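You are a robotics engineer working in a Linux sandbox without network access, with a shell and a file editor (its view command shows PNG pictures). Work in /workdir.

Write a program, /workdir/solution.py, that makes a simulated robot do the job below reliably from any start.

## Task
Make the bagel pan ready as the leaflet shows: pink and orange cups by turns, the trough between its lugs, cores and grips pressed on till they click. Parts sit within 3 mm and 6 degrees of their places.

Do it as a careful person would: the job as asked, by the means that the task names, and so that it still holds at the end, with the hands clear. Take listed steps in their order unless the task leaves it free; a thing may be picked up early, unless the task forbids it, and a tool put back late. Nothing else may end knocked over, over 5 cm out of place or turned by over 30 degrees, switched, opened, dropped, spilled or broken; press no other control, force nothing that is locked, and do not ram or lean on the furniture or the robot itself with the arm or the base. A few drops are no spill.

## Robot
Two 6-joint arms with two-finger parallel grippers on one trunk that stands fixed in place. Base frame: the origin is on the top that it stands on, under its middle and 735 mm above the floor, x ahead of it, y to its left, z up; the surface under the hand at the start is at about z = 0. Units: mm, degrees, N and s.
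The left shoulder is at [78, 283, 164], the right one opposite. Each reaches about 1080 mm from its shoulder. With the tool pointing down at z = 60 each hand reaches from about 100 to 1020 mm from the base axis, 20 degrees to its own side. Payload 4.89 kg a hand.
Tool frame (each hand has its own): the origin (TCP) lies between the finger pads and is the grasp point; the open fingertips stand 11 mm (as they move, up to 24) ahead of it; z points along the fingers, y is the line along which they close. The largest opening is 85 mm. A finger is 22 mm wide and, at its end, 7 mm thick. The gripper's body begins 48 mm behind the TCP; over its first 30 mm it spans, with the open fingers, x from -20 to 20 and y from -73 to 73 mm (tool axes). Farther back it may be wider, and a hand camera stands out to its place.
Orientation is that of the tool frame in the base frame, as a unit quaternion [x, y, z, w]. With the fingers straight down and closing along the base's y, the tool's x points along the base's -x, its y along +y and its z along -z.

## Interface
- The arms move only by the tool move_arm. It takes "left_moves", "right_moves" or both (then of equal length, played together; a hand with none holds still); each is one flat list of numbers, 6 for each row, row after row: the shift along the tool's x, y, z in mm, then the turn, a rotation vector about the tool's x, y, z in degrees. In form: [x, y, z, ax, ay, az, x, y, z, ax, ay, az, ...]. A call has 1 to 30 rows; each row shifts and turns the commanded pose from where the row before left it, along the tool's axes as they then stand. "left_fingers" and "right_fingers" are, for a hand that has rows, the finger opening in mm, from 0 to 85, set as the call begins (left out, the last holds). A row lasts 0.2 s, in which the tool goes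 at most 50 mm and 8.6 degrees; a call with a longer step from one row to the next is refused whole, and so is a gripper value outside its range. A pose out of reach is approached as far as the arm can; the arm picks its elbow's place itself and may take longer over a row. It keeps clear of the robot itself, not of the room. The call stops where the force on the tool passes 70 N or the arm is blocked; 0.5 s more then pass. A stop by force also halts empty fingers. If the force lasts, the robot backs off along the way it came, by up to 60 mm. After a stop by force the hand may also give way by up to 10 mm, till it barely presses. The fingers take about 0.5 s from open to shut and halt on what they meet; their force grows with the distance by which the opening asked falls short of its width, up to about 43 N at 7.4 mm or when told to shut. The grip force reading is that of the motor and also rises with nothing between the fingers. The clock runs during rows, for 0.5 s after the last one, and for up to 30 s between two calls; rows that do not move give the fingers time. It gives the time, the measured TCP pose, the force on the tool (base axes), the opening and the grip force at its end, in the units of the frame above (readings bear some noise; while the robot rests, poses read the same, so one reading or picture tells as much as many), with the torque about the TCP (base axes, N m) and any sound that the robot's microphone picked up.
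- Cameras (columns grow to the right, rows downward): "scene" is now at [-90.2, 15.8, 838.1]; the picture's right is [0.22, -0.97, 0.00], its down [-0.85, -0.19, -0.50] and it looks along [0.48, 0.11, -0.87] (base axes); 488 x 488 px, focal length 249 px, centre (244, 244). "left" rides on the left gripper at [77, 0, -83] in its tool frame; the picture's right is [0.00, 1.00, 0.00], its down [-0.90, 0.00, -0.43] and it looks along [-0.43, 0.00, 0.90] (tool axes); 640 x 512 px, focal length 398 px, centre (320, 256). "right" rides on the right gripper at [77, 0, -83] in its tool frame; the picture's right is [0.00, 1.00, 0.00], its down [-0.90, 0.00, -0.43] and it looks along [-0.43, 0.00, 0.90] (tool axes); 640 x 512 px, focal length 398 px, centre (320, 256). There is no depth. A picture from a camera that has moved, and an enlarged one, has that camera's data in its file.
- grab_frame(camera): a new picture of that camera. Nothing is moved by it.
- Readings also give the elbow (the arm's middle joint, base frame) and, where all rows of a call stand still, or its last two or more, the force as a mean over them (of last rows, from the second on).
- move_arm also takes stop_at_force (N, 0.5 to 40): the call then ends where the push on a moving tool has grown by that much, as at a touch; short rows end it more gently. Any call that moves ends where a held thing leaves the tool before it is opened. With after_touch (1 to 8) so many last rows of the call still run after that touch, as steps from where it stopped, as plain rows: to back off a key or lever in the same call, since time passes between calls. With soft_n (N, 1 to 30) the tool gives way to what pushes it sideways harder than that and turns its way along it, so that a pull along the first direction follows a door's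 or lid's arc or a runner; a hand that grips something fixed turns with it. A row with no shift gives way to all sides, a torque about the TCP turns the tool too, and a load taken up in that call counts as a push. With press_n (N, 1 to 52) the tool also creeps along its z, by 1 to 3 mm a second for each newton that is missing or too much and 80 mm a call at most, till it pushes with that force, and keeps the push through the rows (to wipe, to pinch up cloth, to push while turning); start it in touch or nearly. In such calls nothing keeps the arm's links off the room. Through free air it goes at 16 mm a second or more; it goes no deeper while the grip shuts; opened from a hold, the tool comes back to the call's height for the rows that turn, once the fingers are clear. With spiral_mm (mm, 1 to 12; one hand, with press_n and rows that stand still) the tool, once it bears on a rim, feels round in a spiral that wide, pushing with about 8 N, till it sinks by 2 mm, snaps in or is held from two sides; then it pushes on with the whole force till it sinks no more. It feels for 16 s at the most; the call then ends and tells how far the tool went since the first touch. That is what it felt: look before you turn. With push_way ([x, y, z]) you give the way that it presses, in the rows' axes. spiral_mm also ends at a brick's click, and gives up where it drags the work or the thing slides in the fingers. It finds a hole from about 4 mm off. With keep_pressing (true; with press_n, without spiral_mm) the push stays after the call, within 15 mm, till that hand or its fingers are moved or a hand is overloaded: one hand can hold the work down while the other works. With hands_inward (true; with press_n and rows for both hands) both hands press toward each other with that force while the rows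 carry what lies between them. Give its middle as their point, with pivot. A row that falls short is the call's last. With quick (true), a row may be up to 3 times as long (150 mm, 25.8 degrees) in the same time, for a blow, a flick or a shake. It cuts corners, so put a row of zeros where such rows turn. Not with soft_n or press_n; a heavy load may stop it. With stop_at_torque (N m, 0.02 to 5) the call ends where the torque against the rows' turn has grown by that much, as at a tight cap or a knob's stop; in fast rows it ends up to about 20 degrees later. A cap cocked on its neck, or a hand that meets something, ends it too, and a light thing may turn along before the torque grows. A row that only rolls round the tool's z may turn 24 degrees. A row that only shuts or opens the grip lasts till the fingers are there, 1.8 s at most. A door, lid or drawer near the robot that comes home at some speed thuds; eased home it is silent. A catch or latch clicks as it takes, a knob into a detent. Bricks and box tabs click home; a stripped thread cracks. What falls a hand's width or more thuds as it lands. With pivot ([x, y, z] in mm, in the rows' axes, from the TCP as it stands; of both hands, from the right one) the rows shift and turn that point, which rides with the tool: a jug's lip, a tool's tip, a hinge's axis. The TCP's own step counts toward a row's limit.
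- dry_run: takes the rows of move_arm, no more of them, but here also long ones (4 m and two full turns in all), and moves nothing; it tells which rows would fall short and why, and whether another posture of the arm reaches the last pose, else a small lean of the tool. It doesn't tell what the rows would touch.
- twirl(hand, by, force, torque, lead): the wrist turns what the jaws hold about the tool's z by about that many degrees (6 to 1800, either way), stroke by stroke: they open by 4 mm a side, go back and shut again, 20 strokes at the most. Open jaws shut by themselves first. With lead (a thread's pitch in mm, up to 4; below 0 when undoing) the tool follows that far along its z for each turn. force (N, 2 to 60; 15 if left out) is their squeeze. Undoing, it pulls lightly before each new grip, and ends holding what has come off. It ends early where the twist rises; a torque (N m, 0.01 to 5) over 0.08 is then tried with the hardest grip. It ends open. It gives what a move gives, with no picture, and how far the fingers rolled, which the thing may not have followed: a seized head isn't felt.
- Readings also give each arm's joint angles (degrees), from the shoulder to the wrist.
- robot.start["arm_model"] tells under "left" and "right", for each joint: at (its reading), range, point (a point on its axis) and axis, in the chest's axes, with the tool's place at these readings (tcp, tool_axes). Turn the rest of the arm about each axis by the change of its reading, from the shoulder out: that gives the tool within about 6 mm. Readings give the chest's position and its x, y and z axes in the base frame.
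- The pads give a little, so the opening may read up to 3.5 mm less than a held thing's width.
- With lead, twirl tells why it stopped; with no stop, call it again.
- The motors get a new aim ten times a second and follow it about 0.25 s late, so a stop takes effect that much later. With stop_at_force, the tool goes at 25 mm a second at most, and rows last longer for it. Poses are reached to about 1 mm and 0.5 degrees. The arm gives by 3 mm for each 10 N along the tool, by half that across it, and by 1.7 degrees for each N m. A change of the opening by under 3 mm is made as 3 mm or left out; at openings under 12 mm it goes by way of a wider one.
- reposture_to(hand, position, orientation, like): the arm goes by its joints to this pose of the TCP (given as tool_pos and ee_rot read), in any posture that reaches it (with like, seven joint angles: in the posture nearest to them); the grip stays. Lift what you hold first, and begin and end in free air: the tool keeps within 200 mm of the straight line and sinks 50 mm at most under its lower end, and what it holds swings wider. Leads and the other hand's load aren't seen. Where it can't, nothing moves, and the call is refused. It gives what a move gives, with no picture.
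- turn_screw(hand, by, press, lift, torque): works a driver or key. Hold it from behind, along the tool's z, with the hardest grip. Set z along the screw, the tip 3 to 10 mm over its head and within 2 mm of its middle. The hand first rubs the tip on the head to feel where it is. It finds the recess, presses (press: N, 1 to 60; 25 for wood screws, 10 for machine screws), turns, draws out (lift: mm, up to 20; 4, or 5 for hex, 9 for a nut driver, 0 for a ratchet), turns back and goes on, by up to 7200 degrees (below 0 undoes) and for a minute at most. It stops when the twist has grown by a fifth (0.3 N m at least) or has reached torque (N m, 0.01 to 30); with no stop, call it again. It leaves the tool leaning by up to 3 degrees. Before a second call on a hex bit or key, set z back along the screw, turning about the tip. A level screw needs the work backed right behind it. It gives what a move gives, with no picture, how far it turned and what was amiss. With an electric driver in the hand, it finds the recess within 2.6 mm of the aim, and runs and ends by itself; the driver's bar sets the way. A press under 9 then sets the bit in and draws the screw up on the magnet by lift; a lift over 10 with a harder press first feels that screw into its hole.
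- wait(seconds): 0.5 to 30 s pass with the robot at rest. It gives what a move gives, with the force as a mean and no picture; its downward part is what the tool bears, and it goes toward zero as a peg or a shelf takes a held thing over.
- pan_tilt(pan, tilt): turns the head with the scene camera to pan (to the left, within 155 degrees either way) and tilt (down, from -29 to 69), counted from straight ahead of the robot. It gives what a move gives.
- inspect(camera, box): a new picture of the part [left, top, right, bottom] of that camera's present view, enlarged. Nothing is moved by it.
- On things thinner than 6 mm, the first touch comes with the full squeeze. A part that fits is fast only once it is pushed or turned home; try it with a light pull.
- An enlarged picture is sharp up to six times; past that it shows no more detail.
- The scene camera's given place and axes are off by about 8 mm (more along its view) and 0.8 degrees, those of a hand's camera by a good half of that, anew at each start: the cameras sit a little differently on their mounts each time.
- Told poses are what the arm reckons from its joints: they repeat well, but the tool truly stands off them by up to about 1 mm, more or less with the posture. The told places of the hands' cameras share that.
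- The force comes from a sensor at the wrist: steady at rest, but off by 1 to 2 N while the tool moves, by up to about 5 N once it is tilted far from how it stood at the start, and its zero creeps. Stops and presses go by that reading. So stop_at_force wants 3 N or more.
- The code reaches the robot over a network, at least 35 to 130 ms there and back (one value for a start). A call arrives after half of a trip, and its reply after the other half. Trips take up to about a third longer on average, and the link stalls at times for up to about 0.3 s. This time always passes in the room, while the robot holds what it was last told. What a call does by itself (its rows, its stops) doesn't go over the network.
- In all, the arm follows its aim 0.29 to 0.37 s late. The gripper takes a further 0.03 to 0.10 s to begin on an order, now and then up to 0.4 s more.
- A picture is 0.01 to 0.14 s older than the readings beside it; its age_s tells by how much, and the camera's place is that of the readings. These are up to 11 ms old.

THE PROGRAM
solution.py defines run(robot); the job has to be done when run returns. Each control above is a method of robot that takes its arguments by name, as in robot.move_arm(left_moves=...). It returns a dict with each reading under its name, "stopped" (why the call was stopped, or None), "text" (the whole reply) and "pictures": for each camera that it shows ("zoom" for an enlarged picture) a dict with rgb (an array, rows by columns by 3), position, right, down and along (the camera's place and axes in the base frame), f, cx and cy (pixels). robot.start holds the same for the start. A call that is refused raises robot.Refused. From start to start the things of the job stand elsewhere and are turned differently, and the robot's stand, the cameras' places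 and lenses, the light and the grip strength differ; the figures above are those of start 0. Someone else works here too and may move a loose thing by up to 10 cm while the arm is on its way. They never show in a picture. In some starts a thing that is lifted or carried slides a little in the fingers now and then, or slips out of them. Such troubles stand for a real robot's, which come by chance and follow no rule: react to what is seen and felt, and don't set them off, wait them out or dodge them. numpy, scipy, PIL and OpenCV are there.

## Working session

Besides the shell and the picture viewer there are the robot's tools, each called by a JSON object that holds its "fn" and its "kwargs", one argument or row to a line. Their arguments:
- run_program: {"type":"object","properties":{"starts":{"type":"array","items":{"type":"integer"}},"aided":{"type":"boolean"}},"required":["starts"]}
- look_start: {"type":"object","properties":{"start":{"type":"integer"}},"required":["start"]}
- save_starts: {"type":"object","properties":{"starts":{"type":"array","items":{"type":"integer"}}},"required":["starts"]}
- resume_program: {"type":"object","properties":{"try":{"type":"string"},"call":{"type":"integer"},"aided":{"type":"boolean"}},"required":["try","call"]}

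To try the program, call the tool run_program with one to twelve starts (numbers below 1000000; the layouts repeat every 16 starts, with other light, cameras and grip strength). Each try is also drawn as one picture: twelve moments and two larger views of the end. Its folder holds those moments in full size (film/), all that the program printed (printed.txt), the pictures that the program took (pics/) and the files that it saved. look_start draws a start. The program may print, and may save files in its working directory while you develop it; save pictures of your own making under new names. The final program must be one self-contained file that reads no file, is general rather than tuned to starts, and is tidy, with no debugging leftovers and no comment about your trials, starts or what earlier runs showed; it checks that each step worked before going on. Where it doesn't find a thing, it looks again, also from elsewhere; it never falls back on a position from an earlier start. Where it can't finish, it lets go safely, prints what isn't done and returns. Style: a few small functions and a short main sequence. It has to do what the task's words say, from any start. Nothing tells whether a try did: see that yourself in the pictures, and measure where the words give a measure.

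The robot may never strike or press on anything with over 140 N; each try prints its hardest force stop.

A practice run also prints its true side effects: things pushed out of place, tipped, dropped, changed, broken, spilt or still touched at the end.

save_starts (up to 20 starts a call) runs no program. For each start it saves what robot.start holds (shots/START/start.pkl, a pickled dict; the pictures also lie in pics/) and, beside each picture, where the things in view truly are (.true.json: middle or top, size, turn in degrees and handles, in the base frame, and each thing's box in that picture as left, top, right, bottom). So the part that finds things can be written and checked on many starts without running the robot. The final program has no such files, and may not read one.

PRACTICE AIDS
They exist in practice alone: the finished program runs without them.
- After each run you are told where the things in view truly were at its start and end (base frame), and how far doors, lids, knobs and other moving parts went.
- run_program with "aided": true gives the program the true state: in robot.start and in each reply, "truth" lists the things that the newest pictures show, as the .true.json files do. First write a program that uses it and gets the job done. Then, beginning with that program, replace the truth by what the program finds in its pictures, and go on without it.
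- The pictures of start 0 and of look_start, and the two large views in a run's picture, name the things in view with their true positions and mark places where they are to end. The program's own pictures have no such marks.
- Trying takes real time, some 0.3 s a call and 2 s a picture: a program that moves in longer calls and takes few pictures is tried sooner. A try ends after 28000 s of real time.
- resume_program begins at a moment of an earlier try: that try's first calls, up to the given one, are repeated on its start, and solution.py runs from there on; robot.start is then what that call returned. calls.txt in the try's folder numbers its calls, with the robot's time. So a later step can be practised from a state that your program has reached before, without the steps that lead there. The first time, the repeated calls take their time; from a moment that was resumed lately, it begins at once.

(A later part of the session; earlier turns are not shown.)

View /tmp/m.png

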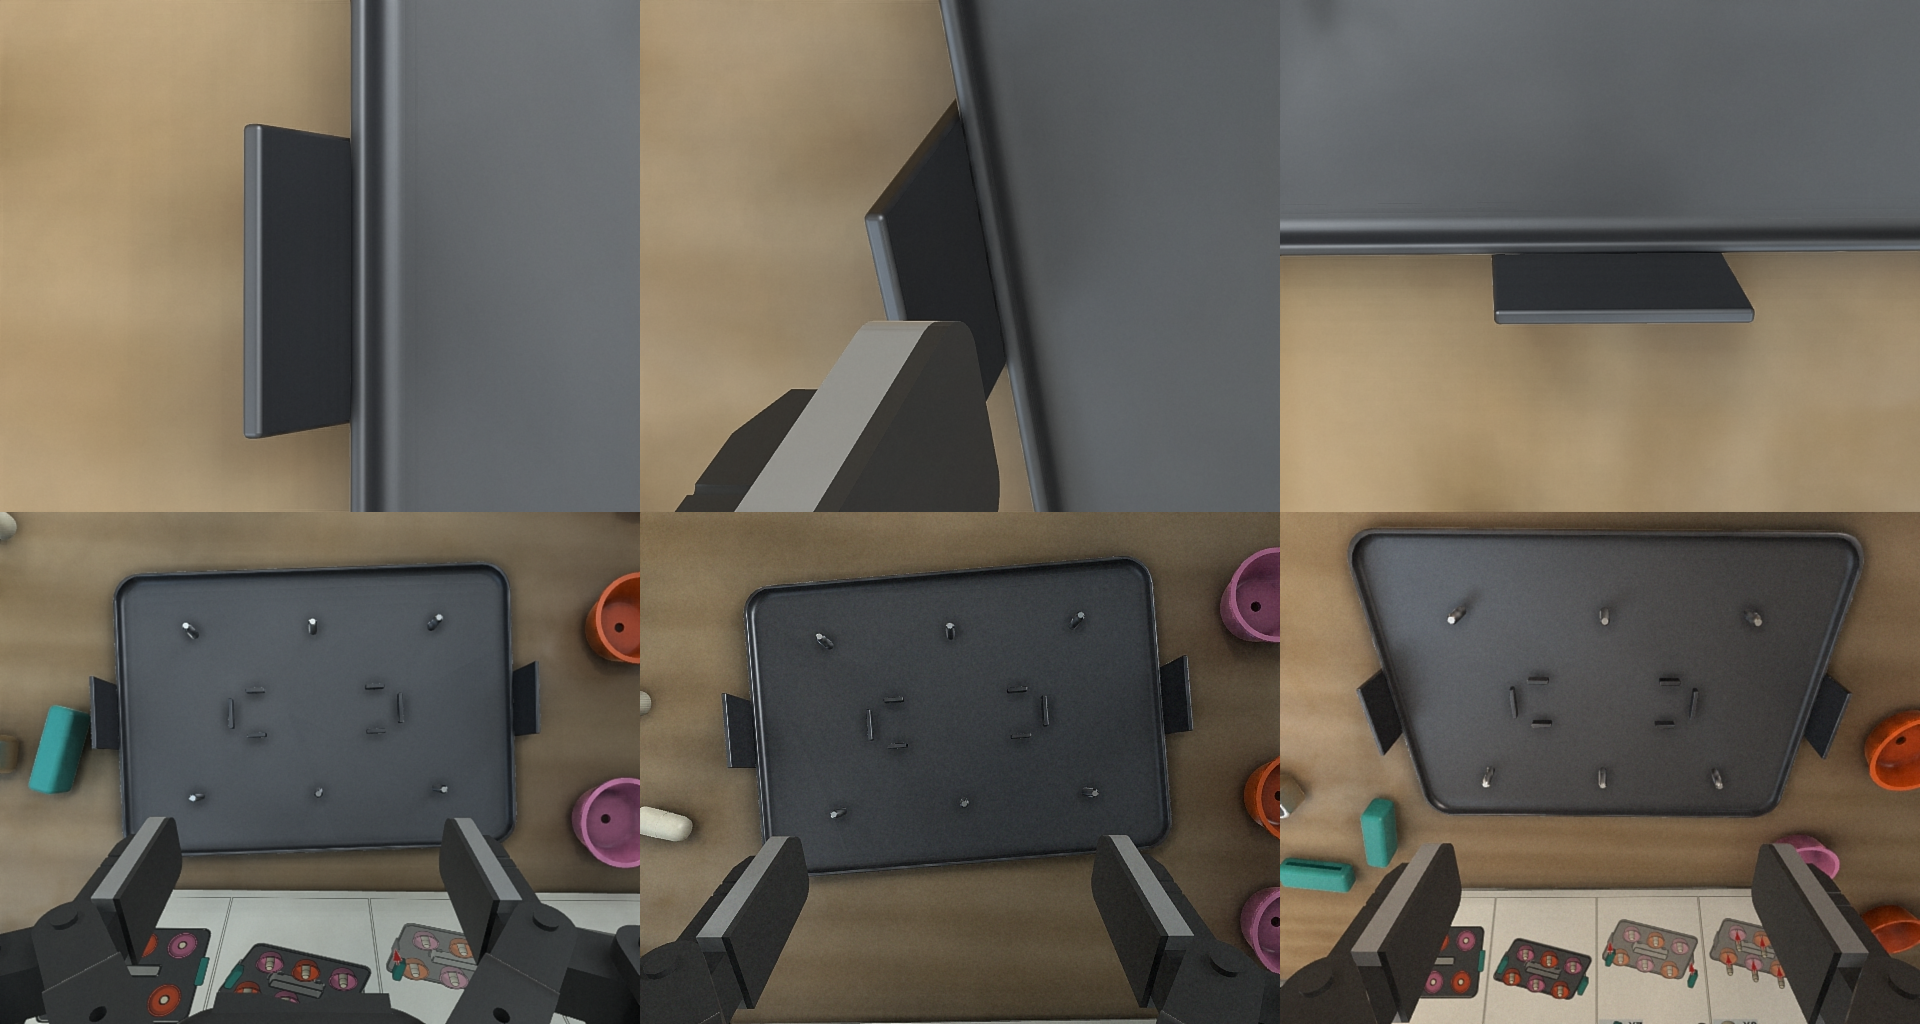

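```bash
cd /workdir && ls && ls src dev runs && cat src/a_model.py
```

```text
dev
mont.py
pics
runs
shots
show_truth.py
solution.py
src
start0
dev:
ba.py
base.py
collect.py
e1.py
e2.py
e3.py
e4.py
e5.py
e6.py
e7.py
e8.py
e9.py
g1.py
g2.py
k1.py
k2.py
kin.py
layouts.pkl
layouts.py
m1.py
mktruth.py
proxy.py
t_plan.py

runs:
002_start0
003_start0
004_start0
005_start1
006_start1
007_start1
008_start0
009_start0
010_start0
011_start2
011_start3
012_start16
012_start17
012_start19
012_start20
012_start21
012_start22
012_start23
012_start24
012_start25
012_start26
012_start27
012_start28
013_start18
013_start29
013_start30
013_start31
014_start31

src:
a_model.py
b_plan.py
d_arms.py
"""Makes the bagel pan ready: trough, pink and orange cups by turns, cores, grips.

Lengths are in mm and angles in degrees. A pose is (x, y, z, yaw, pitch), of a tool or of the middle of a thing.
"""
from dataclasses import dataclass, field, replace

import cv2
import numpy as np
from scipy.ndimage import gaussian_filter1d, map_coordinates
from scipy.optimize import least_squares
from scipy.spatial.transform import Rotation


class Trouble(Exception):
    """A step did not work; the text says why."""


# ---------------------------------------------------------------- the things of the job

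UP = np.array([0.0, 0.0, 1.0])
PAN_FLOOR, RIM_TOP, PIN_TOP, TAB_TOP = 4.0, 12.0, 24.0, 40.0
PINS = [(x, y) for x in (60, -60) for y in (88, 0, -88)]
TABS = [(0, 146.5), (0, -146.5)]
LEAFLET = (96.5, 210.0, 265.0)  # half depth, half width and height of the tent
CARRY = 54.0  # all that lies on the table or sits on the pan is lower than this


def ring(half_x, half_y, radius, z, steps=7):
    """Points round a level rectangle with rounded corners."""
    turn = (np.linspace(0, 1, steps) + np.arange(4)[:, None]) * np.pi / 2
    x = np.array([[1], [-1], [-1], [1]]) * (half_x - radius) + radius * np.cos(turn)
    y = np.array([[1], [1], [-1], [-1]]) * (half_y - radius) + radius * np.sin(turn)
    return np.column_stack([x.ravel(), y.ravel(), np.full(x.size, z)])


def lathe(*profile, steps=9):
    return np.vstack([ring(r, r, r, z, steps) for r, z in profile])


@dataclass(eq=False)
class Kind:
    name: str
    half: tuple  # half sizes; z is up when it is fitted
    outline: np.ndarray  # points whose hull is its silhouette
    hold: float  # height above its base at which the pads take it
    seats: list  # x, y, height of its base and yaw, in the pan's frame
    squeeze: float = 0.0  # opening asked for to hold it
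    clicks: bool = False

    @property
    def round(self):
        return self.half[0] == self.half[1]


CUP_OUTLINE = lathe((24.0, -12), (31.5, 10), (31.5, 12), steps=13)
TROUGH = Kind("trough", (14, 60, 12), ring(14, 60, 5, 12), 19, [(0, 0, PAN_FLOOR, 0)])
PINK = Kind("pink cup", (31.5, 31.5, 12), CUP_OUTLINE, 21, [(*p, PAN_FLOOR, 0) for p in PINS[1::2]], 54)
ORANGE = Kind("orange cup", (31.5, 31.5, 12), CUP_OUTLINE, 21, [(*p, PAN_FLOOR, 0) for p in PINS[::2]], 54)
CORE = Kind("core", (9.5, 9.5, 17), lathe((9.5, -17), (9.5, 0), (9, 11.3), (7.5, 15.1), (4.1, 17.1), steps=7),
            25, [(*p, 8.3, 0) for p in PINS], clicks=True)
GRIP = Kind("grip", (9, 31, 13),
            np.vstack([ring(5 + r, 27 + r, r, s * (9 + h), 4)
                       for r, h in ((4, 0), (3.5, 2), (2, 3.5), (0, 4)) for s in (1, -1)]),
            19, [(*p, 22, 90) for p in TABS], clicks=True)
KINDS = (TROUGH, PINK, ORANGE, CORE, GRIP)  # in the leaflet's order


def wrap(angle, period=360):
    return (angle + period / 2) % period - period / 2


def axes(poses):
    """The axes of a thing at these poses, as columns."""
    yaw, pitch = np.radians(poses[..., 3]), np.radians(poses[..., 4])
    x = np.stack([np.cos(yaw) * np.cos(pitch), np.sin(yaw) * np.cos(pitch), -np.sin(pitch)], -1)
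    y = np.stack([-np.sin(yaw), np.cos(yaw), 0 * yaw], -1)
    return np.stack([x, y, np.cross(x, y)], -1)


def tool_axes(poses):
    """The axes of a tool at these poses: pitch 0 points down, and more pitch lifts the camera's side."""
    return axes(poses) * [-1, 1, -1]


def placed(points, pose):
    return np.asarray(points) @ axes(pose).T + pose[:3]


def raised(poses, height):
    return poses + np.array([0, 0, height, 0, 0])


def block(pose, half_x, half_y, radius, bottom, top, taper=0.0):
    """An upright obstacle; with taper it narrows along its x as it rises."""
    return [pose[0], pose[1], pose[3], half_x, half_y, radius, bottom, top, taper]


@dataclass(eq=False)
class Thing:
    kind: Kind
    pose: np.ndarray  # pitch 0 is upright, 90 on its side, 180 upside down
    seat: tuple = None
    failures: int = 0

    @property
    def half(self):
        """Half sizes as it lies."""
        return self.kind.half[::-1] if self.pose[4] == 90 else self.kind.half

    def block(self):
        x, y, z = self.half
        return block(self.pose, x, y, x if x == y else 3, 0, self.pose[2] + z)


@dataclass
class Scene:
    """What is known to be on the table."""
    pan: np.ndarray = None
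    leaflet: np.ndarray = None
    things: list = field(default_factory=list)

    def seat_pose(self, kind, seat):
        x, y, base, yaw = seat
        return np.array([*placed([x, y, base + kind.half[2]], self.pan), self.pan[3] + yaw, 0])

    def loose(self, kind):
        return [t for t in self.things if t.kind is kind and not t.seat]

    def open_seats(self, kind):
        return [s for s in kind.seats if not any(t.kind is kind and t.seat == s for t in self.things)]

    def over_pan(self, point, margin=0.0):
        return self.pan is not None and (abs((point[:3] - self.pan[:3]) @ axes(self.pan))[:2]
                                         < np.array([104, 145]) + margin).all()

    def tall_blocks(self):
        """The head's mast, the leaflet and the walls behind and beside it."""
        blocks = [block(np.zeros(5), 54, 54, 54, 0, 44), block(np.zeros(5), 88, 27, 5, 85, 110)]
        if self.leaflet is not None:
            depth, width, height = LEAFLET
            x, y = self.leaflet[:2]
            blocks += [block(self.leaflet, depth + 4, width + 4, 0, 0, height + 4, depth / height),
                       block([x + 600, y, 0, 0], 500, 2000, 0, 0, 2000),
                       block([x, y + 1100, 0, 0], 2000, 500, 0, 0, 2000)]
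        return blocks

    def low_blocks(self, without=()):
        """The pan and the parts."""
        def on_pan(x, y):
            return [*placed([x, y, 0], self.pan), self.pan[3]]
        return ([block(self.pan, 104, 145, 18, 0, PAN_FLOOR)]
                + [block(on_pan(100 * side, 0), 5, 140, 5, 0, RIM_TOP) for side in (1, -1)]
                + [block(on_pan(0, 141 * side), 99, 5, 5, 0, RIM_TOP) for side in (1, -1)]
                + [block(on_pan(*p), 3, 3, 3, 0, PIN_TOP) for p in PINS]
                + [block(on_pan(*p), 24, 2, 0, 0, TAB_TOP) for p in TABS]
                + [t.block() for t in self.things if t not in without])


# ---------------------------------------------------------------- the robot's shape

SIDE = {"left": 1, "right": -1}
OTHER = {"left": "right", "right": "left"}
PARKED = {hand: np.array([370.0, 370 * side, 300, 0, 0]) for hand, side in SIDE.items()}
POLE = np.array([[*p, 18] for p in np.linspace([8, 0, 50], [-90, 0, 830], 32)])
# Balls (x, y, z, radius) in the tool's frame; those of a finger count from its tip and its pad's face.
FINGER = np.array([[-7.5, 3.3, -4, 4.5], [7.5, 3.3, -4, 4.5], [0, 3.3, -4, 4.5], [-4, 6.5, -13, 8.5],
                   [4, 6.5, -13, 8.5], [-4, 6.5, -26, 8.5], [4, 6.5, -26, 8.5], [-5, 19, -49, 14],
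                   [5, 19, -49, 14], [-8, 6, -50, 14], [8, 6, -50, 14]])
HAND = np.array([[0, 50, -58, 25], [0, -50, -58, 25], [0, 22, -78, 30], [0, -22, -78, 30], [82, 0, -93, 24],
                 [55, 0, -102, 20], [-43, 0, -90, 22], [-43, 0, -106, 22], [0, 0, -118, 45], [0, 0, -155, 45],
                 [0, 0, -195, 48], [0, 0, -250, 64]])


def fingertip(opening):
    """How far the fingertips stand ahead of the TCP."""
    return 24.3 - 0.957 * (57.15 - np.sqrt(57.15 ** 2 - max(opening / 2 - 5.1, 0) ** 2))


def hand_balls(opening):
    finger = FINGER + [0, opening / 2, fingertip(opening), 0]
    return np.vstack([finger, finger * [1, -1, 1, 1], HAND])


def in_base(balls, poses):
    centres = balls[:, :3] @ tool_axes(poses).transpose(0, 2, 1) + poses[:, None, :3]
    return np.concatenate([centres, np.broadcast_to(balls[:, 3:], (len(poses), len(balls), 1))], -1)


def chain(start, end, count, radius):
    centres = np.linspace(start, end, count, axis=1)
    return np.concatenate([centres, np.full((*centres.shape[:2], 1), radius)], -1)


def arm_balls(hand, poses):
    """Balls of the wrist, the forearm and the root of an arm at these tool poses, and how far its joints are
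    from their limits."""
    side, tool = SIDE[hand], tool_axes(poses)
    base = np.broadcast_to([60.0, 420 * side, 164], (len(poses), 3))
    wrist = poses[:, :3] - 242 * tool[..., 2]
    x, y, _ = (wrist - base).T
    heading = np.arctan2(y, x) + side * np.arcsin(np.minimum(134 / np.hypot(x, y), 1))
    ahead = np.column_stack([np.cos(heading), np.sin(heading), 0 * heading])
    inward = side * np.cross(ahead, UP)
    link = side * np.cross(inward, tool[..., 2])
    link /= np.linalg.norm(link, axis=1, keepdims=True)
    forearm = wrist - 100 * link - 127 * inward
    out, high = ((forearm - base) * ahead).sum(1), forearm[:, 2] - 164
    span = np.hypot(out, high)
    lift = np.arctan2(high, out) + np.arccos(np.clip((425 ** 2 + span ** 2 - 392 ** 2) / (850 * span), -1, 1))
    elbow = base + 425 * (np.cos(lift)[:, None] * ahead + np.sin(lift)[:, None] * UP)
    roll = np.degrees(np.arccos(np.clip(-(link * tool[..., 0]).sum(1), -1, 1)))
    slack = np.min([span - 175, 790 - span, out, 164 - roll, 160 - abs(np.degrees(heading))], 0)
    root = [chain(base - 130 * UP, base - 130 * UP, 1, 82), chain(base - 60 * UP, base, 2, 63),
            chain(base + 75 * inward, base + 145 * inward, 2, 63),
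            chain(base + 138 * inward, elbow + 138 * inward, 8, 55)[:, 1:]]
    return (chain(wrist, wrist - 110 * link, 3, 50)[:, 1:],
            np.concatenate([chain(elbow, forearm, 7, 55), chain(forearm, forearm + 127 * inward, 3, 50)[:, 1:2]], 1),
            np.concatenate(root, 1), slack)


def all_balls(hand, pose, opening=85):
    *arm, _ = arm_balls(hand, pose[None])
    return np.concatenate([in_base(hand_balls(opening), pose[None]), *arm], 1)[0]


def ball_gaps(balls, others):
    apart = balls[..., :, None, :3] - others[..., None, :, :3]
    return (np.linalg.norm(apart, axis=-1) - balls[..., :, None, 3] - others[..., None, :, 3]).min((-1, -2))


def block_gaps(balls, blocks):
    x, y, yaw, half_x, half_y, radius, bottom, top, taper = np.array(blocks, float).T
    dx, dy, z = balls[..., :1] - x, balls[..., 1:2] - y, balls[..., 2:3]
    cos, sin = np.cos(np.radians(yaw)), np.sin(np.radians(yaw))
    u = (abs(dx * cos + dy * sin) - half_x + radius + taper * np.minimum(z, top)) / np.hypot(1, taper)
    v = abs(dy * cos - dx * sin) - half_y + radius

    def outside(a, b):
        return np.hypot(np.maximum(a, 0), np.maximum(b, 0)) + np.minimum(np.maximum(a, b), 0)
    return (outside(outside(u, v) - radius, np.maximum(bottom - z, z - top)) - balls[..., 3:]).min((-1, -2))


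def clearance(scene, hand, poses, balls, floor=CARRY - 4):
    """Room left at each tool pose, with these balls on the tool; below 0 the pose will not do."""
    wrist, forearm, root, slack = arm_balls(hand, poses)
    end = np.concatenate([in_base(balls, poses), wrist], 1)
    moving = np.concatenate([end, forearm], 1)
    other = all_balls(OTHER[hand], PARKED[OTHER[hand]])
    return np.min([slack, (moving[..., 2] - moving[..., 3]).min(1) - floor, ball_gaps(end, root) - 10,
                   block_gaps(moving, scene.tall_blocks()), ball_gaps(moving, POLE) - 18,
                   ball_gaps(moving, other) - 25], 0)


def unwound(hand, poses):
    """The same poses, with each yaw in the range through which the wrist can roll."""
    x, y, _ = (poses[..., :3] - 242 * tool_axes(poses)[..., 2] - [60, 420 * SIDE[hand], 0]).T
    heading = np.degrees(np.arctan2(y, x) + SIDE[hand] * np.arcsin(np.minimum(134 / np.hypot(x, y), 1)))
    return np.concatenate([poses[..., :3], (heading + wrap(poses[..., 3] - heading))[..., None], poses[..., 4:]], -1)
```

```bash
cd /workdir && cat src/b_plan.py
```

```text
# ---------------------------------------------------------------- planning

YAWS = wrap(np.arange(0.0, 360, 15))
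PITCHES = (0, 10, -10, 20, -20, 30, -30, 40, 50)
CAMERA, SIGHT = np.array([77, 0, -83]), np.array([-0.31, 0, 0.95])  # in the tool's frame
TURNING_PITCHES = (-35, 55, -40, 50, -30, 60)


def line(start, end, step=45.0, turn=7.5):
    """Poses from start to end, evenly spaced."""
    change = end - start
    count = max(np.linalg.norm(change[:3]) / step, np.linalg.norm(change[3:]) / turn, 1)
    return np.linspace(start, end, int(np.ceil(count)) + 1)


def length(start, end):
    return np.linalg.norm((end - start) * [1, 1, 1, 1.5, 2], axis=-1)


def routes(scene, hand, start, goal, balls):
    """Ways from start to goal that stay clear of everything, the short ones first."""
    least = min(0, clearance(scene, hand, np.array([start, goal]), balls).min()) - 1

    def free(a, b):
        return clearance(scene, hand, line(a, b, 15, 6), balls).min() >= least

    if free(start, goal):
        yield [goal]
    chance = np.random.default_rng(0)
    spread = chance.normal(size=(600, 5)) * [90, 90, 70, 35, 15] * chance.uniform(0.2, 1.6, (600, 1))
    spread[:, 2] = abs(spread[:, 2])
    vias = start + chance.uniform(0, 1, (600, 5)) * (goal - start) + spread
    vias = vias[(clearance(scene, hand, vias, balls) > 3) & (abs(vias[:, 4]) < 60)]
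    leaving, arriving = [], []
    for via in vias[np.argsort(length(start, vias) + length(vias, goal))][:200]:
        leaves, arrives = free(start, via), free(via, goal)
        if leaves and arrives:
            yield [via, goal]
        elif leaves:
            leaving.append(via)
            yield from ([via, b, goal] for b in arriving[:6] if free(via, b))
        elif arrives:
            arriving.append(via)
            yield from ([a, via, goal] for a in leaving[:6] if free(a, via))


@dataclass(eq=False)
class Grasp:
    hand: str
    thing: Thing
    pose: np.ndarray
    width: float
    cost: float = 0.0

    @property
    def middle(self):
        """The thing's middle in the tool's frame."""
        return (self.thing.pose[:3] - self.pose[:3]) @ tool_axes(self.pose)

    def balls(self):
        """The hand with the thing in it."""
        radius = min(self.thing.kind.half)
        grid = np.stack(np.meshgrid([-1, 1], [-1, 0, 1], [-1, 1]), -1).reshape(-1, 3)
        inner = np.unique(grid * (np.array(self.thing.kind.half) - radius), axis=0)
        centres = (placed(inner, self.thing.pose) - self.pose[:3]) @ tool_axes(self.pose)
        return np.vstack([hand_balls(self.width), np.column_stack([centres, np.full(len(centres), radius)])])


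@dataclass(eq=False)
class Transfer:
    """One pick and place: onto a seat, or else onto the table."""
    grasp: Grasp
    release: np.ndarray  # of the tool
    target: np.ndarray  # of the thing
    seat: tuple
    cost: float


def wide(width):
    """Opening with which the fingers come down on a thing."""
    return width + 11


def loosened(width):
    """Opening with which the fingers leave a thing."""
    return width + 7


def grasp_pose(thing, yaw, pitch, width, short):
    """Where the tool takes a thing; a leaning tool takes it so many mm short of its middle."""
    pose = np.array([*thing.pose[:3], yaw, pitch])
    point = tool_axes(pose)[:, 2]
    lowest = 3 - 9 * point[2] + 11 * abs(np.sin(np.radians(pitch)))
    pose[2] += max(thing.kind.hold if thing.pose[4] != 90 else 0, lowest) - thing.half[2]
    pose[:2] += short * np.sign(pitch) * np.array([np.cos(np.radians(yaw)), np.sin(np.radians(yaw))])
    pose[:3] += point * (9 - fingertip(width))
    return pose


def landing_costs(scene, hand, poses, openings, rise, blocks):
    """How ill each pose suits for coming down on it from rise above; infinite where it will not do."""
    balls = np.vstack([hand_balls(opening) for opening in openings])
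    room = clearance(scene, hand, poses, hand_balls(openings[0]), 0)
    costs, good = np.full(len(poses), np.inf), room > 0
    if good.any():
        low = poses[good]
        near = block_gaps(in_base(balls, low), blocks)
        above = np.min([clearance(scene, hand, raised(low, rise * part), hand_balls(openings[0]), -50)
                        for part in (0, 0.5, 1)], 0)
        costs[good] = np.where((near > 0) & (above > 0), 4 * np.maximum(10 - near, 0) + np.maximum(25 - above, 0)
                               + 4 * np.maximum(6 - above, 0), np.inf)
    return costs


def grasps(scene, hand, thing, turning):
    """All the ways in which a hand can take a thing, or those that can also turn it up by a quarter."""
    x, y, _ = thing.half
    if turning:
        ways = [(180 * (pitch < 0), pitch, 2 * y) for pitch in TURNING_PITCHES]
    elif x == y:
        ways = [(yaw - thing.pose[3], pitch, 2 * y) for yaw in YAWS for pitch in PITCHES]
    else:
        ways = [(turn, pitch, 2 * (x if turn % 180 else y)) for turn in (0, 90, 180, 270) for pitch in PITCHES]
    found = []
    for width, shy in [(w, shy) for shy in (0, 6) for w in {w for *_, w in ways if w < 70}]:
        if shy and (turning or found and min(grasp.cost for grasp in found) < 60):
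            break
        poses = unwound(hand, np.array([grasp_pose(thing, thing.pose[3] + turn, pitch, width,
                                                   17.5 - x if turning else shy * (abs(pitch) >= 30))
                                        for turn, pitch, w in ways if w == width]))
        costs = landing_costs(scene, hand, poses, (wide(width), width), CARRY, scene.low_blocks([thing]))
        costs += (0 if turning else abs(poses[:, 4]) + 10 * (poses[:, 4] < 0)) + 15 * (width > 2 * min(x, y))
        costs += 0.05 * abs(poses[:, 3]) + 40 * (thing.pose[1] * SIDE[hand] < -100) + shy
        found += [Grasp(hand, thing, pose, width, cost) for pose, cost in zip(poses, costs) if cost < np.inf]
    return sorted(found, key=lambda grasp: grasp.cost)


def transfer(scene, grasp, target, yaws, seat=None):
    """The best way to bring a grasped thing to a target with one of these yaws, or None."""
    thing, hand = grasp.thing, grasp.hand
    quarter = thing.pose[4] - target[4]
    pitch = grasp.pose[4] - quarter * np.sign(grasp.pose[4])
    poses = np.array([[0, 0, 0, grasp.pose[3] + yaw - thing.pose[3], pitch] for yaw in yaws])
    poses[:, :3] = target[:3] - tool_axes(poses) @ grasp.middle
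    poses = unwound(hand, poses)
    around = [t for t in scene.things if t is thing or seat and t.seat and t.seat[:2] == seat[:2]]
    costs = landing_costs(scene, hand, poses, (loosened(grasp.width), grasp.width), CARRY - (seat[2] if seat else 0),
                          scene.low_blocks(around))
    costs += 0.05 * abs(poses[:, 3]) + 0.05 * abs(poses[:, 3] - grasp.pose[3])
    best = np.argmin(costs)
    if costs[best] < np.inf:
        return Transfer(grasp, poses[best], np.array([*target[:3], yaws[best], target[4]]), seat,
                        grasp.cost + costs[best])
    return None


def varied(options, count):
    """The first few grasps, with no more than two of a sort."""
    sorts, kept = [], []
    for grasp in options:
        sort = (grasp.pose[4], grasp.width)
        if sorts.count(sort) < 2:
            sorts.append(sort)
            kept.append(grasp)
    return kept[:count]


def fittings(scene, hand, thing, seats):
    """Transfers of an upright thing straight onto one of these seats."""
    options = varied(grasps(scene, hand, thing, False), 12)
    for seat in seats:
        target = scene.seat_pose(thing.kind, seat)
        for grasp in options:
            yaws = YAWS if thing.kind.round else target[3] + np.array([0, 180])
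            yield transfer(scene, grasp, target, yaws, seat)


def free_spots(scene, hand, thing):
    """Places on the table with room all round, in easy reach of the hand, the nearest first."""
    spots = np.array([[x, y * SIDE[hand], 10, max(thing.kind.half)]
                      for x in range(170, 620, 25) for y in range(-100, 520, 25)], float)
    room = block_gaps(spots[:, None], scene.low_blocks([thing]))
    far = block_gaps(spots[:, None], scene.tall_blocks())
    reach = np.hypot(spots[:, 0] - 60, spots[:, 1] - 420 * SIDE[hand])
    costs = (np.linalg.norm(spots[:, :2] - thing.pose[:2], axis=1) + 8 * np.maximum(45 - room, 0)
             + 2 * np.maximum(290 - reach, 0) + 2 * np.maximum(100 - far, 0))
    kept = []
    for spot in spots[np.argsort(costs)][(np.minimum(room, far) > 20)[np.argsort(costs)], :2]:
        if all(np.linalg.norm(spot - other) > 60 for other in kept):
            kept.append(spot)
    return kept[:6]


def turnings(scene, hand, thing):
    """Transfers that turn a thing a quarter toward upright and set it on the table."""
    options = grasps(scene, hand, thing, True)[:4]
    for spot in free_spots(scene, hand, thing) if options else []:
        target = np.array([*spot, thing.half[0], 0, thing.pose[4] - 90])
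        for grasp in options:
            move = transfer(scene, grasp, target, YAWS)
            if move:
                move.cost += 0.1 * np.linalg.norm(spot - thing.pose[:2])
                yield move


def direct_transfers(scene, thing, seats):
    """Transfers that bring a thing one step nearer to its seat, the best first."""
    moves = []
    for hand in sorted(SIDE, key=lambda h: -SIDE[h] * thing.pose[1]):
        if not moves or min(move.cost for move in moves) > 60:
            moves += filter(None, turnings(scene, hand, thing) if thing.pose[4] else fittings(scene, hand, thing, seats))
    return sorted(moves, key=lambda move: move.cost)


def shifts(scene, thing, seats):
    """Transfers that put a thing down elsewhere, where a direct transfer can take it."""
    for hand in sorted(SIDE, key=lambda h: -SIDE[h] * thing.pose[1]):
        options = varied(grasps(scene, hand, thing, False), 3)
        for spot in free_spots(scene, hand, thing) if options else []:
            target = np.array([*spot, thing.half[2], 0, thing.pose[4]])
            for yaw in (0, 45, -45, 90, -90, 135, -135, 180):
                for move in filter(None, (transfer(scene, grasp, target, [yaw]) for grasp in options)):
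                    after = replace(thing, pose=move.target)
                    if direct_transfers(replace(scene, things=[after if t is thing else t for t in scene.things]),
                                        after, seats):
                        yield move
                    break


def viewpoints(scene, hand, point, distance, yaws=YAWS, pitches=(25, 10, 40, 0)):
    """Tool poses from which the hand's camera has this point in view above the fingers, the best first."""
    poses = np.array([[0, 0, 0, yaw, pitch] for yaw in yaws for pitch in pitches], float)
    liking = np.array([0.1 * abs(wrap(yaw - yaws[0])) + 5 * rank for yaw in yaws for rank in range(len(pitches))])
    poses[:, :3] = point - tool_axes(poses) @ (CAMERA + distance * SIGHT)
    poses = unwound(hand, poses)
    room = clearance(scene, hand, poses, hand_balls(85))
    return [poses[i] for i in np.argsort(liking + np.maximum(20 - room, 0)) if room[i] > 0]
```

```bash
cd /workdir && cat src/d_arms.py dev/proxy.py dev/collect.py
```

```text
# ---------------------------------------------------------------- moving

STILL = [0.0] * 6


class Arms:
    """Moves the hands and keeps track of the poses that they were told."""

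    def __init__(self, robot, scene):
        self.robot, self.scene, self.reading = robot, scene, robot.start
        self.told = {hand: self.measured(hand) for hand in SIDE}
        self.mounts = {hand: told_mount(robot.start["pictures"][hand], self.told[hand][0]) for hand in SIDE}

    def measured(self, hand):
        return (np.array(self.reading[hand + "_tool_pos"], float),
                Rotation.from_quat(self.reading[hand + "_ee_rot"]).as_matrix())

    def pose(self, hand):
        position, tool = self.told[hand]
        yaw, pitch = np.degrees(np.arctan2([-tool[0, 1], tool[2, 0]], [tool[1, 1], -tool[2, 2]]))
        return unwound(hand, np.array([*position, yaw, pitch]))

    def opening(self, hand):
        return self.reading[hand + "_gripper_width"]

    def rows(self, hand, poses):
        (position, tool), rows = self.told[hand], []
        for pose in poses:
            turn = Rotation.from_matrix(tool.T @ tool_axes(pose)).as_rotvec(degrees=True)
            rows.append([*map(float, (pose[:3] - position) @ tool), *map(float, turn)])
            position, tool = pose[:3], tool_axes(pose)
        return rows

    def path(self, hand, waypoints, step, turn):
        corners = [self.pose(hand), *waypoints]
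        return np.vstack([line(a, b, step, turn)[1:] for a, b in zip(corners, corners[1:])])

    def can_follow(self, hand, waypoints):
        """Asks the robot whether the arm gets through these waypoints."""
        path = next(p for p in (self.path(hand, waypoints, 50 * k, 15 * k) for k in (1, 1.5, 2, 3, 6)) if len(p) <= 30)
        try:
            return "fall short" not in self.robot.dry_run(**{hand + "_moves": sum(self.rows(hand, path), [])})["text"]
        except self.robot.Refused:
            return False

    def play(self, hand, rows, fingers=None, **options):
        if fingers is not None:
            options[hand + "_fingers"] = float(fingers)
        self.reading = self.robot.move_arm(**{hand + "_moves": sum(rows, [])}, **options)
        return self.reading["stopped"]

    def follow(self, hand, waypoints, fingers=None, step=40.0, **options):
        """Goes through the waypoints; tells why it stopped short, if it did."""
        path = self.path(hand, waypoints, step, 7.5)
        rows = self.rows(hand, path) + [STILL]
        for first in range(0, len(rows), 30):
            if self.play(hand, rows[first:first + 30], fingers, **options):
                self.told[hand] = self.measured(hand)
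                return self.reading["stopped"]
        position, tool = self.measured(hand)
        miss = position - path[-1, :3]
        twist = Rotation.from_matrix(tool_axes(path[-1]).T @ tool).as_rotvec()
        trust = 1.0 if np.linalg.norm(miss) > 2 or np.linalg.norm(twist) > 0.02 else 0.3
        self.told[hand] = (path[-1, :3] + trust * miss,
                           tool_axes(path[-1]) @ Rotation.from_rotvec(trust * twist).as_matrix())
        return "the arm fell short" if np.linalg.norm(miss) > 8 else None

    def go(self, hand, waypoints, fingers=None, **options):
        stopped = self.follow(hand, waypoints, fingers, **options)
        if stopped:
            raise Trouble(stopped)

    def lower(self, hand, pose, force, step=3.0):
        """Feels its way to a pose; tells whether it met something first."""
        return bool(self.follow(hand, [pose], step=step, stop_at_force=force))

    def set_fingers(self, hand, opening):
        self.play(hand, [STILL] * 3, opening)

    def lift(self, hand, height):
        self.follow(hand, [raised(self.pose(hand), max(height - self.pose(hand)[2], 0))], step=20.0)

    def find_route(self, hand, goal, balls, then=()):
        """A clear way to the goal that the arm can follow, and on through the waypoints then; or None."""
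        other = OTHER[hand]
        if length(self.pose(other), PARKED[other]) > 20:
            self.go(other, self.first_route(other, PARKED[other], hand_balls(85)) or [PARKED[other]], 85)
        return self.first_route(hand, goal, balls, then)

    def first_route(self, hand, goal, balls, then=()):
        for _, route in zip(range(4), routes(self.scene, hand, self.pose(hand), goal, balls)):
            if self.can_follow(hand, [*route, *then]):
                return route
        return None

    def travel(self, hand, goals):
        """Takes the open hand to the first of these poses that it can get to; tells whether it did."""
        for goal in goals[:4]:
            route = self.find_route(hand, goal, hand_balls(85))
            if route:
                self.go(hand, route, 85)
                return True
        return False

    def look(self, hand):
        shot = self.robot.grab_frame(camera=hand)["pictures"][hand]
        screens = [all_balls(h, self.pose(h), self.opening(h)) for h in (hand, OTHER[hand])]
        return Picture(shot, self.measured(hand)[0], self.mounts[hand], np.vstack([*screens, POLE]))


import pickle as _pk, time as _time
from PIL import Image as _Im
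np.set_printoptions(suppress=True, precision=2, linewidth=200)
_LOG = open('log.txt', 'w')
def log(*a): print(*a, file=_LOG, flush=True)
class _Proxy:
    def __init__(s, robot): s._r = robot; s.start = robot.start; s.Refused = robot.Refused; s.n = 0; s.truth = robot.start.get('truth'); s.last = robot.start
    def __getattr__(s, name):
        f = getattr(s._r, name)
        def call(**kw):
            s.n += 1
            try: r = f(**kw)
            except Exception as e: log(s.n, name, 'EXC', e); raise
            if r.get('truth') is not None and r.get('pictures'): s.truth = r['truth']
            if name == 'dry_run':
                if 'every row' not in r['text']: log(s.n, 'dry', r['text'][:260].replace('\n', ' | '))
            elif name == 'move_arm':
                s.last = r
                h = 'left' if 'left_moves' in kw else 'right'
                ex = [l[:150] for l in r['text'].split('\n') if l and not l.startswith(('left_', 'right_', 'chest', 'head', 'time_s', 'left joints', 'right joints', 'truth'))]
                log(s.n, f"t{r['time_s']} {h} n{len(kw[h + '_moves']) // 6}", {k: v for k, v in kw.items() if 'moves' not in k}, r[h + '_tool_pos'], 'F', r[h + '_contact_force'], 'w', r[h + '_gripper_width'], r[h + '_gripper_force'], *ex)
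            return r
        return call
_look = Arms.look
def _look2(self, hand):
    p = _look(self, hand); r = self.robot
    _Im.fromarray(p.shot['rgb']).save(f'p{r.n:03d}.png')
    _pk.dump(dict(shot={k: v for k, v in p.shot.items() if k != 'rgb'}, hand=hand, measured=self.measured(hand), mount=self.mounts[hand], screens=p.screens, truth=r.truth,
                  poses={h: self.pose(h) for h in SIDE}, opening=self.opening(hand), pan=self.scene.pan, leaflet=self.scene.leaflet,
                  things=[(t.kind.name, t.pose, t.seat) for t in self.scene.things]), open(f'p{r.n:03d}.pkl', 'wb'))
    log(r.n, 'look', hand, self.pose(hand))
    return p
Arms.look = _look2
_run = run
def run(robot):
    t = _time.time(); _run(_Proxy(robot)); log('real', round(_time.time() - t), 'cpu', round(_time.process_time()))
def told_mount(shot, position):
    basis = np.array([shot["right"], shot["down"], shot["along"]])
    return np.array([*(basis @ (shot["position"] - position)), 0, 0, 0])
class Picture:
    def __init__(s, shot, position, mount, screens): s.shot, s.screens = shot, screens
def run(robot):
    scene = Scene(); arms = Arms(robot, scene)
    for hand in SIDE: arms.lift(hand, 390)
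    for hand in SIDE: arms.go(hand, [np.array([*PARKED[hand][:2], 390, 0, 0]), PARKED[hand]])
    def note():
        for t in robot.truth:
            c = t['centre']
            if t['name']=='bagel pan': scene.pan=np.array([c[0],c[1],0,wrap(t['yaw']+90,180),0.])
            elif t['name']=='leaflet': scene.leaflet=np.array([c[0],c[1],0,wrap(t['yaw']+90,180),0.])
    note()
    for hand in ('left','right'):
        s = SIDE[hand]
        for pose in ([340, 230*s, 400, 0, -10], [270, 210*s, 340, 0, 30]):
            log('direct', arms.travel(hand, [np.array(pose, float)])); arms.look(hand); note()
        for p, yaw in (([430, 400*s, 0], 0), ([40, 230*s, 0], -90*s)):
            log('view', arms.travel(hand, viewpoints(scene, hand, np.array(p), 340, yaw + YAWS))); arms.look(hand); note()
        for yaw, pitches in ((0, (25, 10, 0)), (-80, (10, 0, 25)), (80, (10, 0, 25)), (0, (-10, 0))):
            log('cal', arms.travel(hand, viewpoints(scene, hand, scene.pan[:3] + [0,0,24], 270, yaw + np.array([0, 15, -15, 30, -30]), pitches))); arms.look(hand)
```

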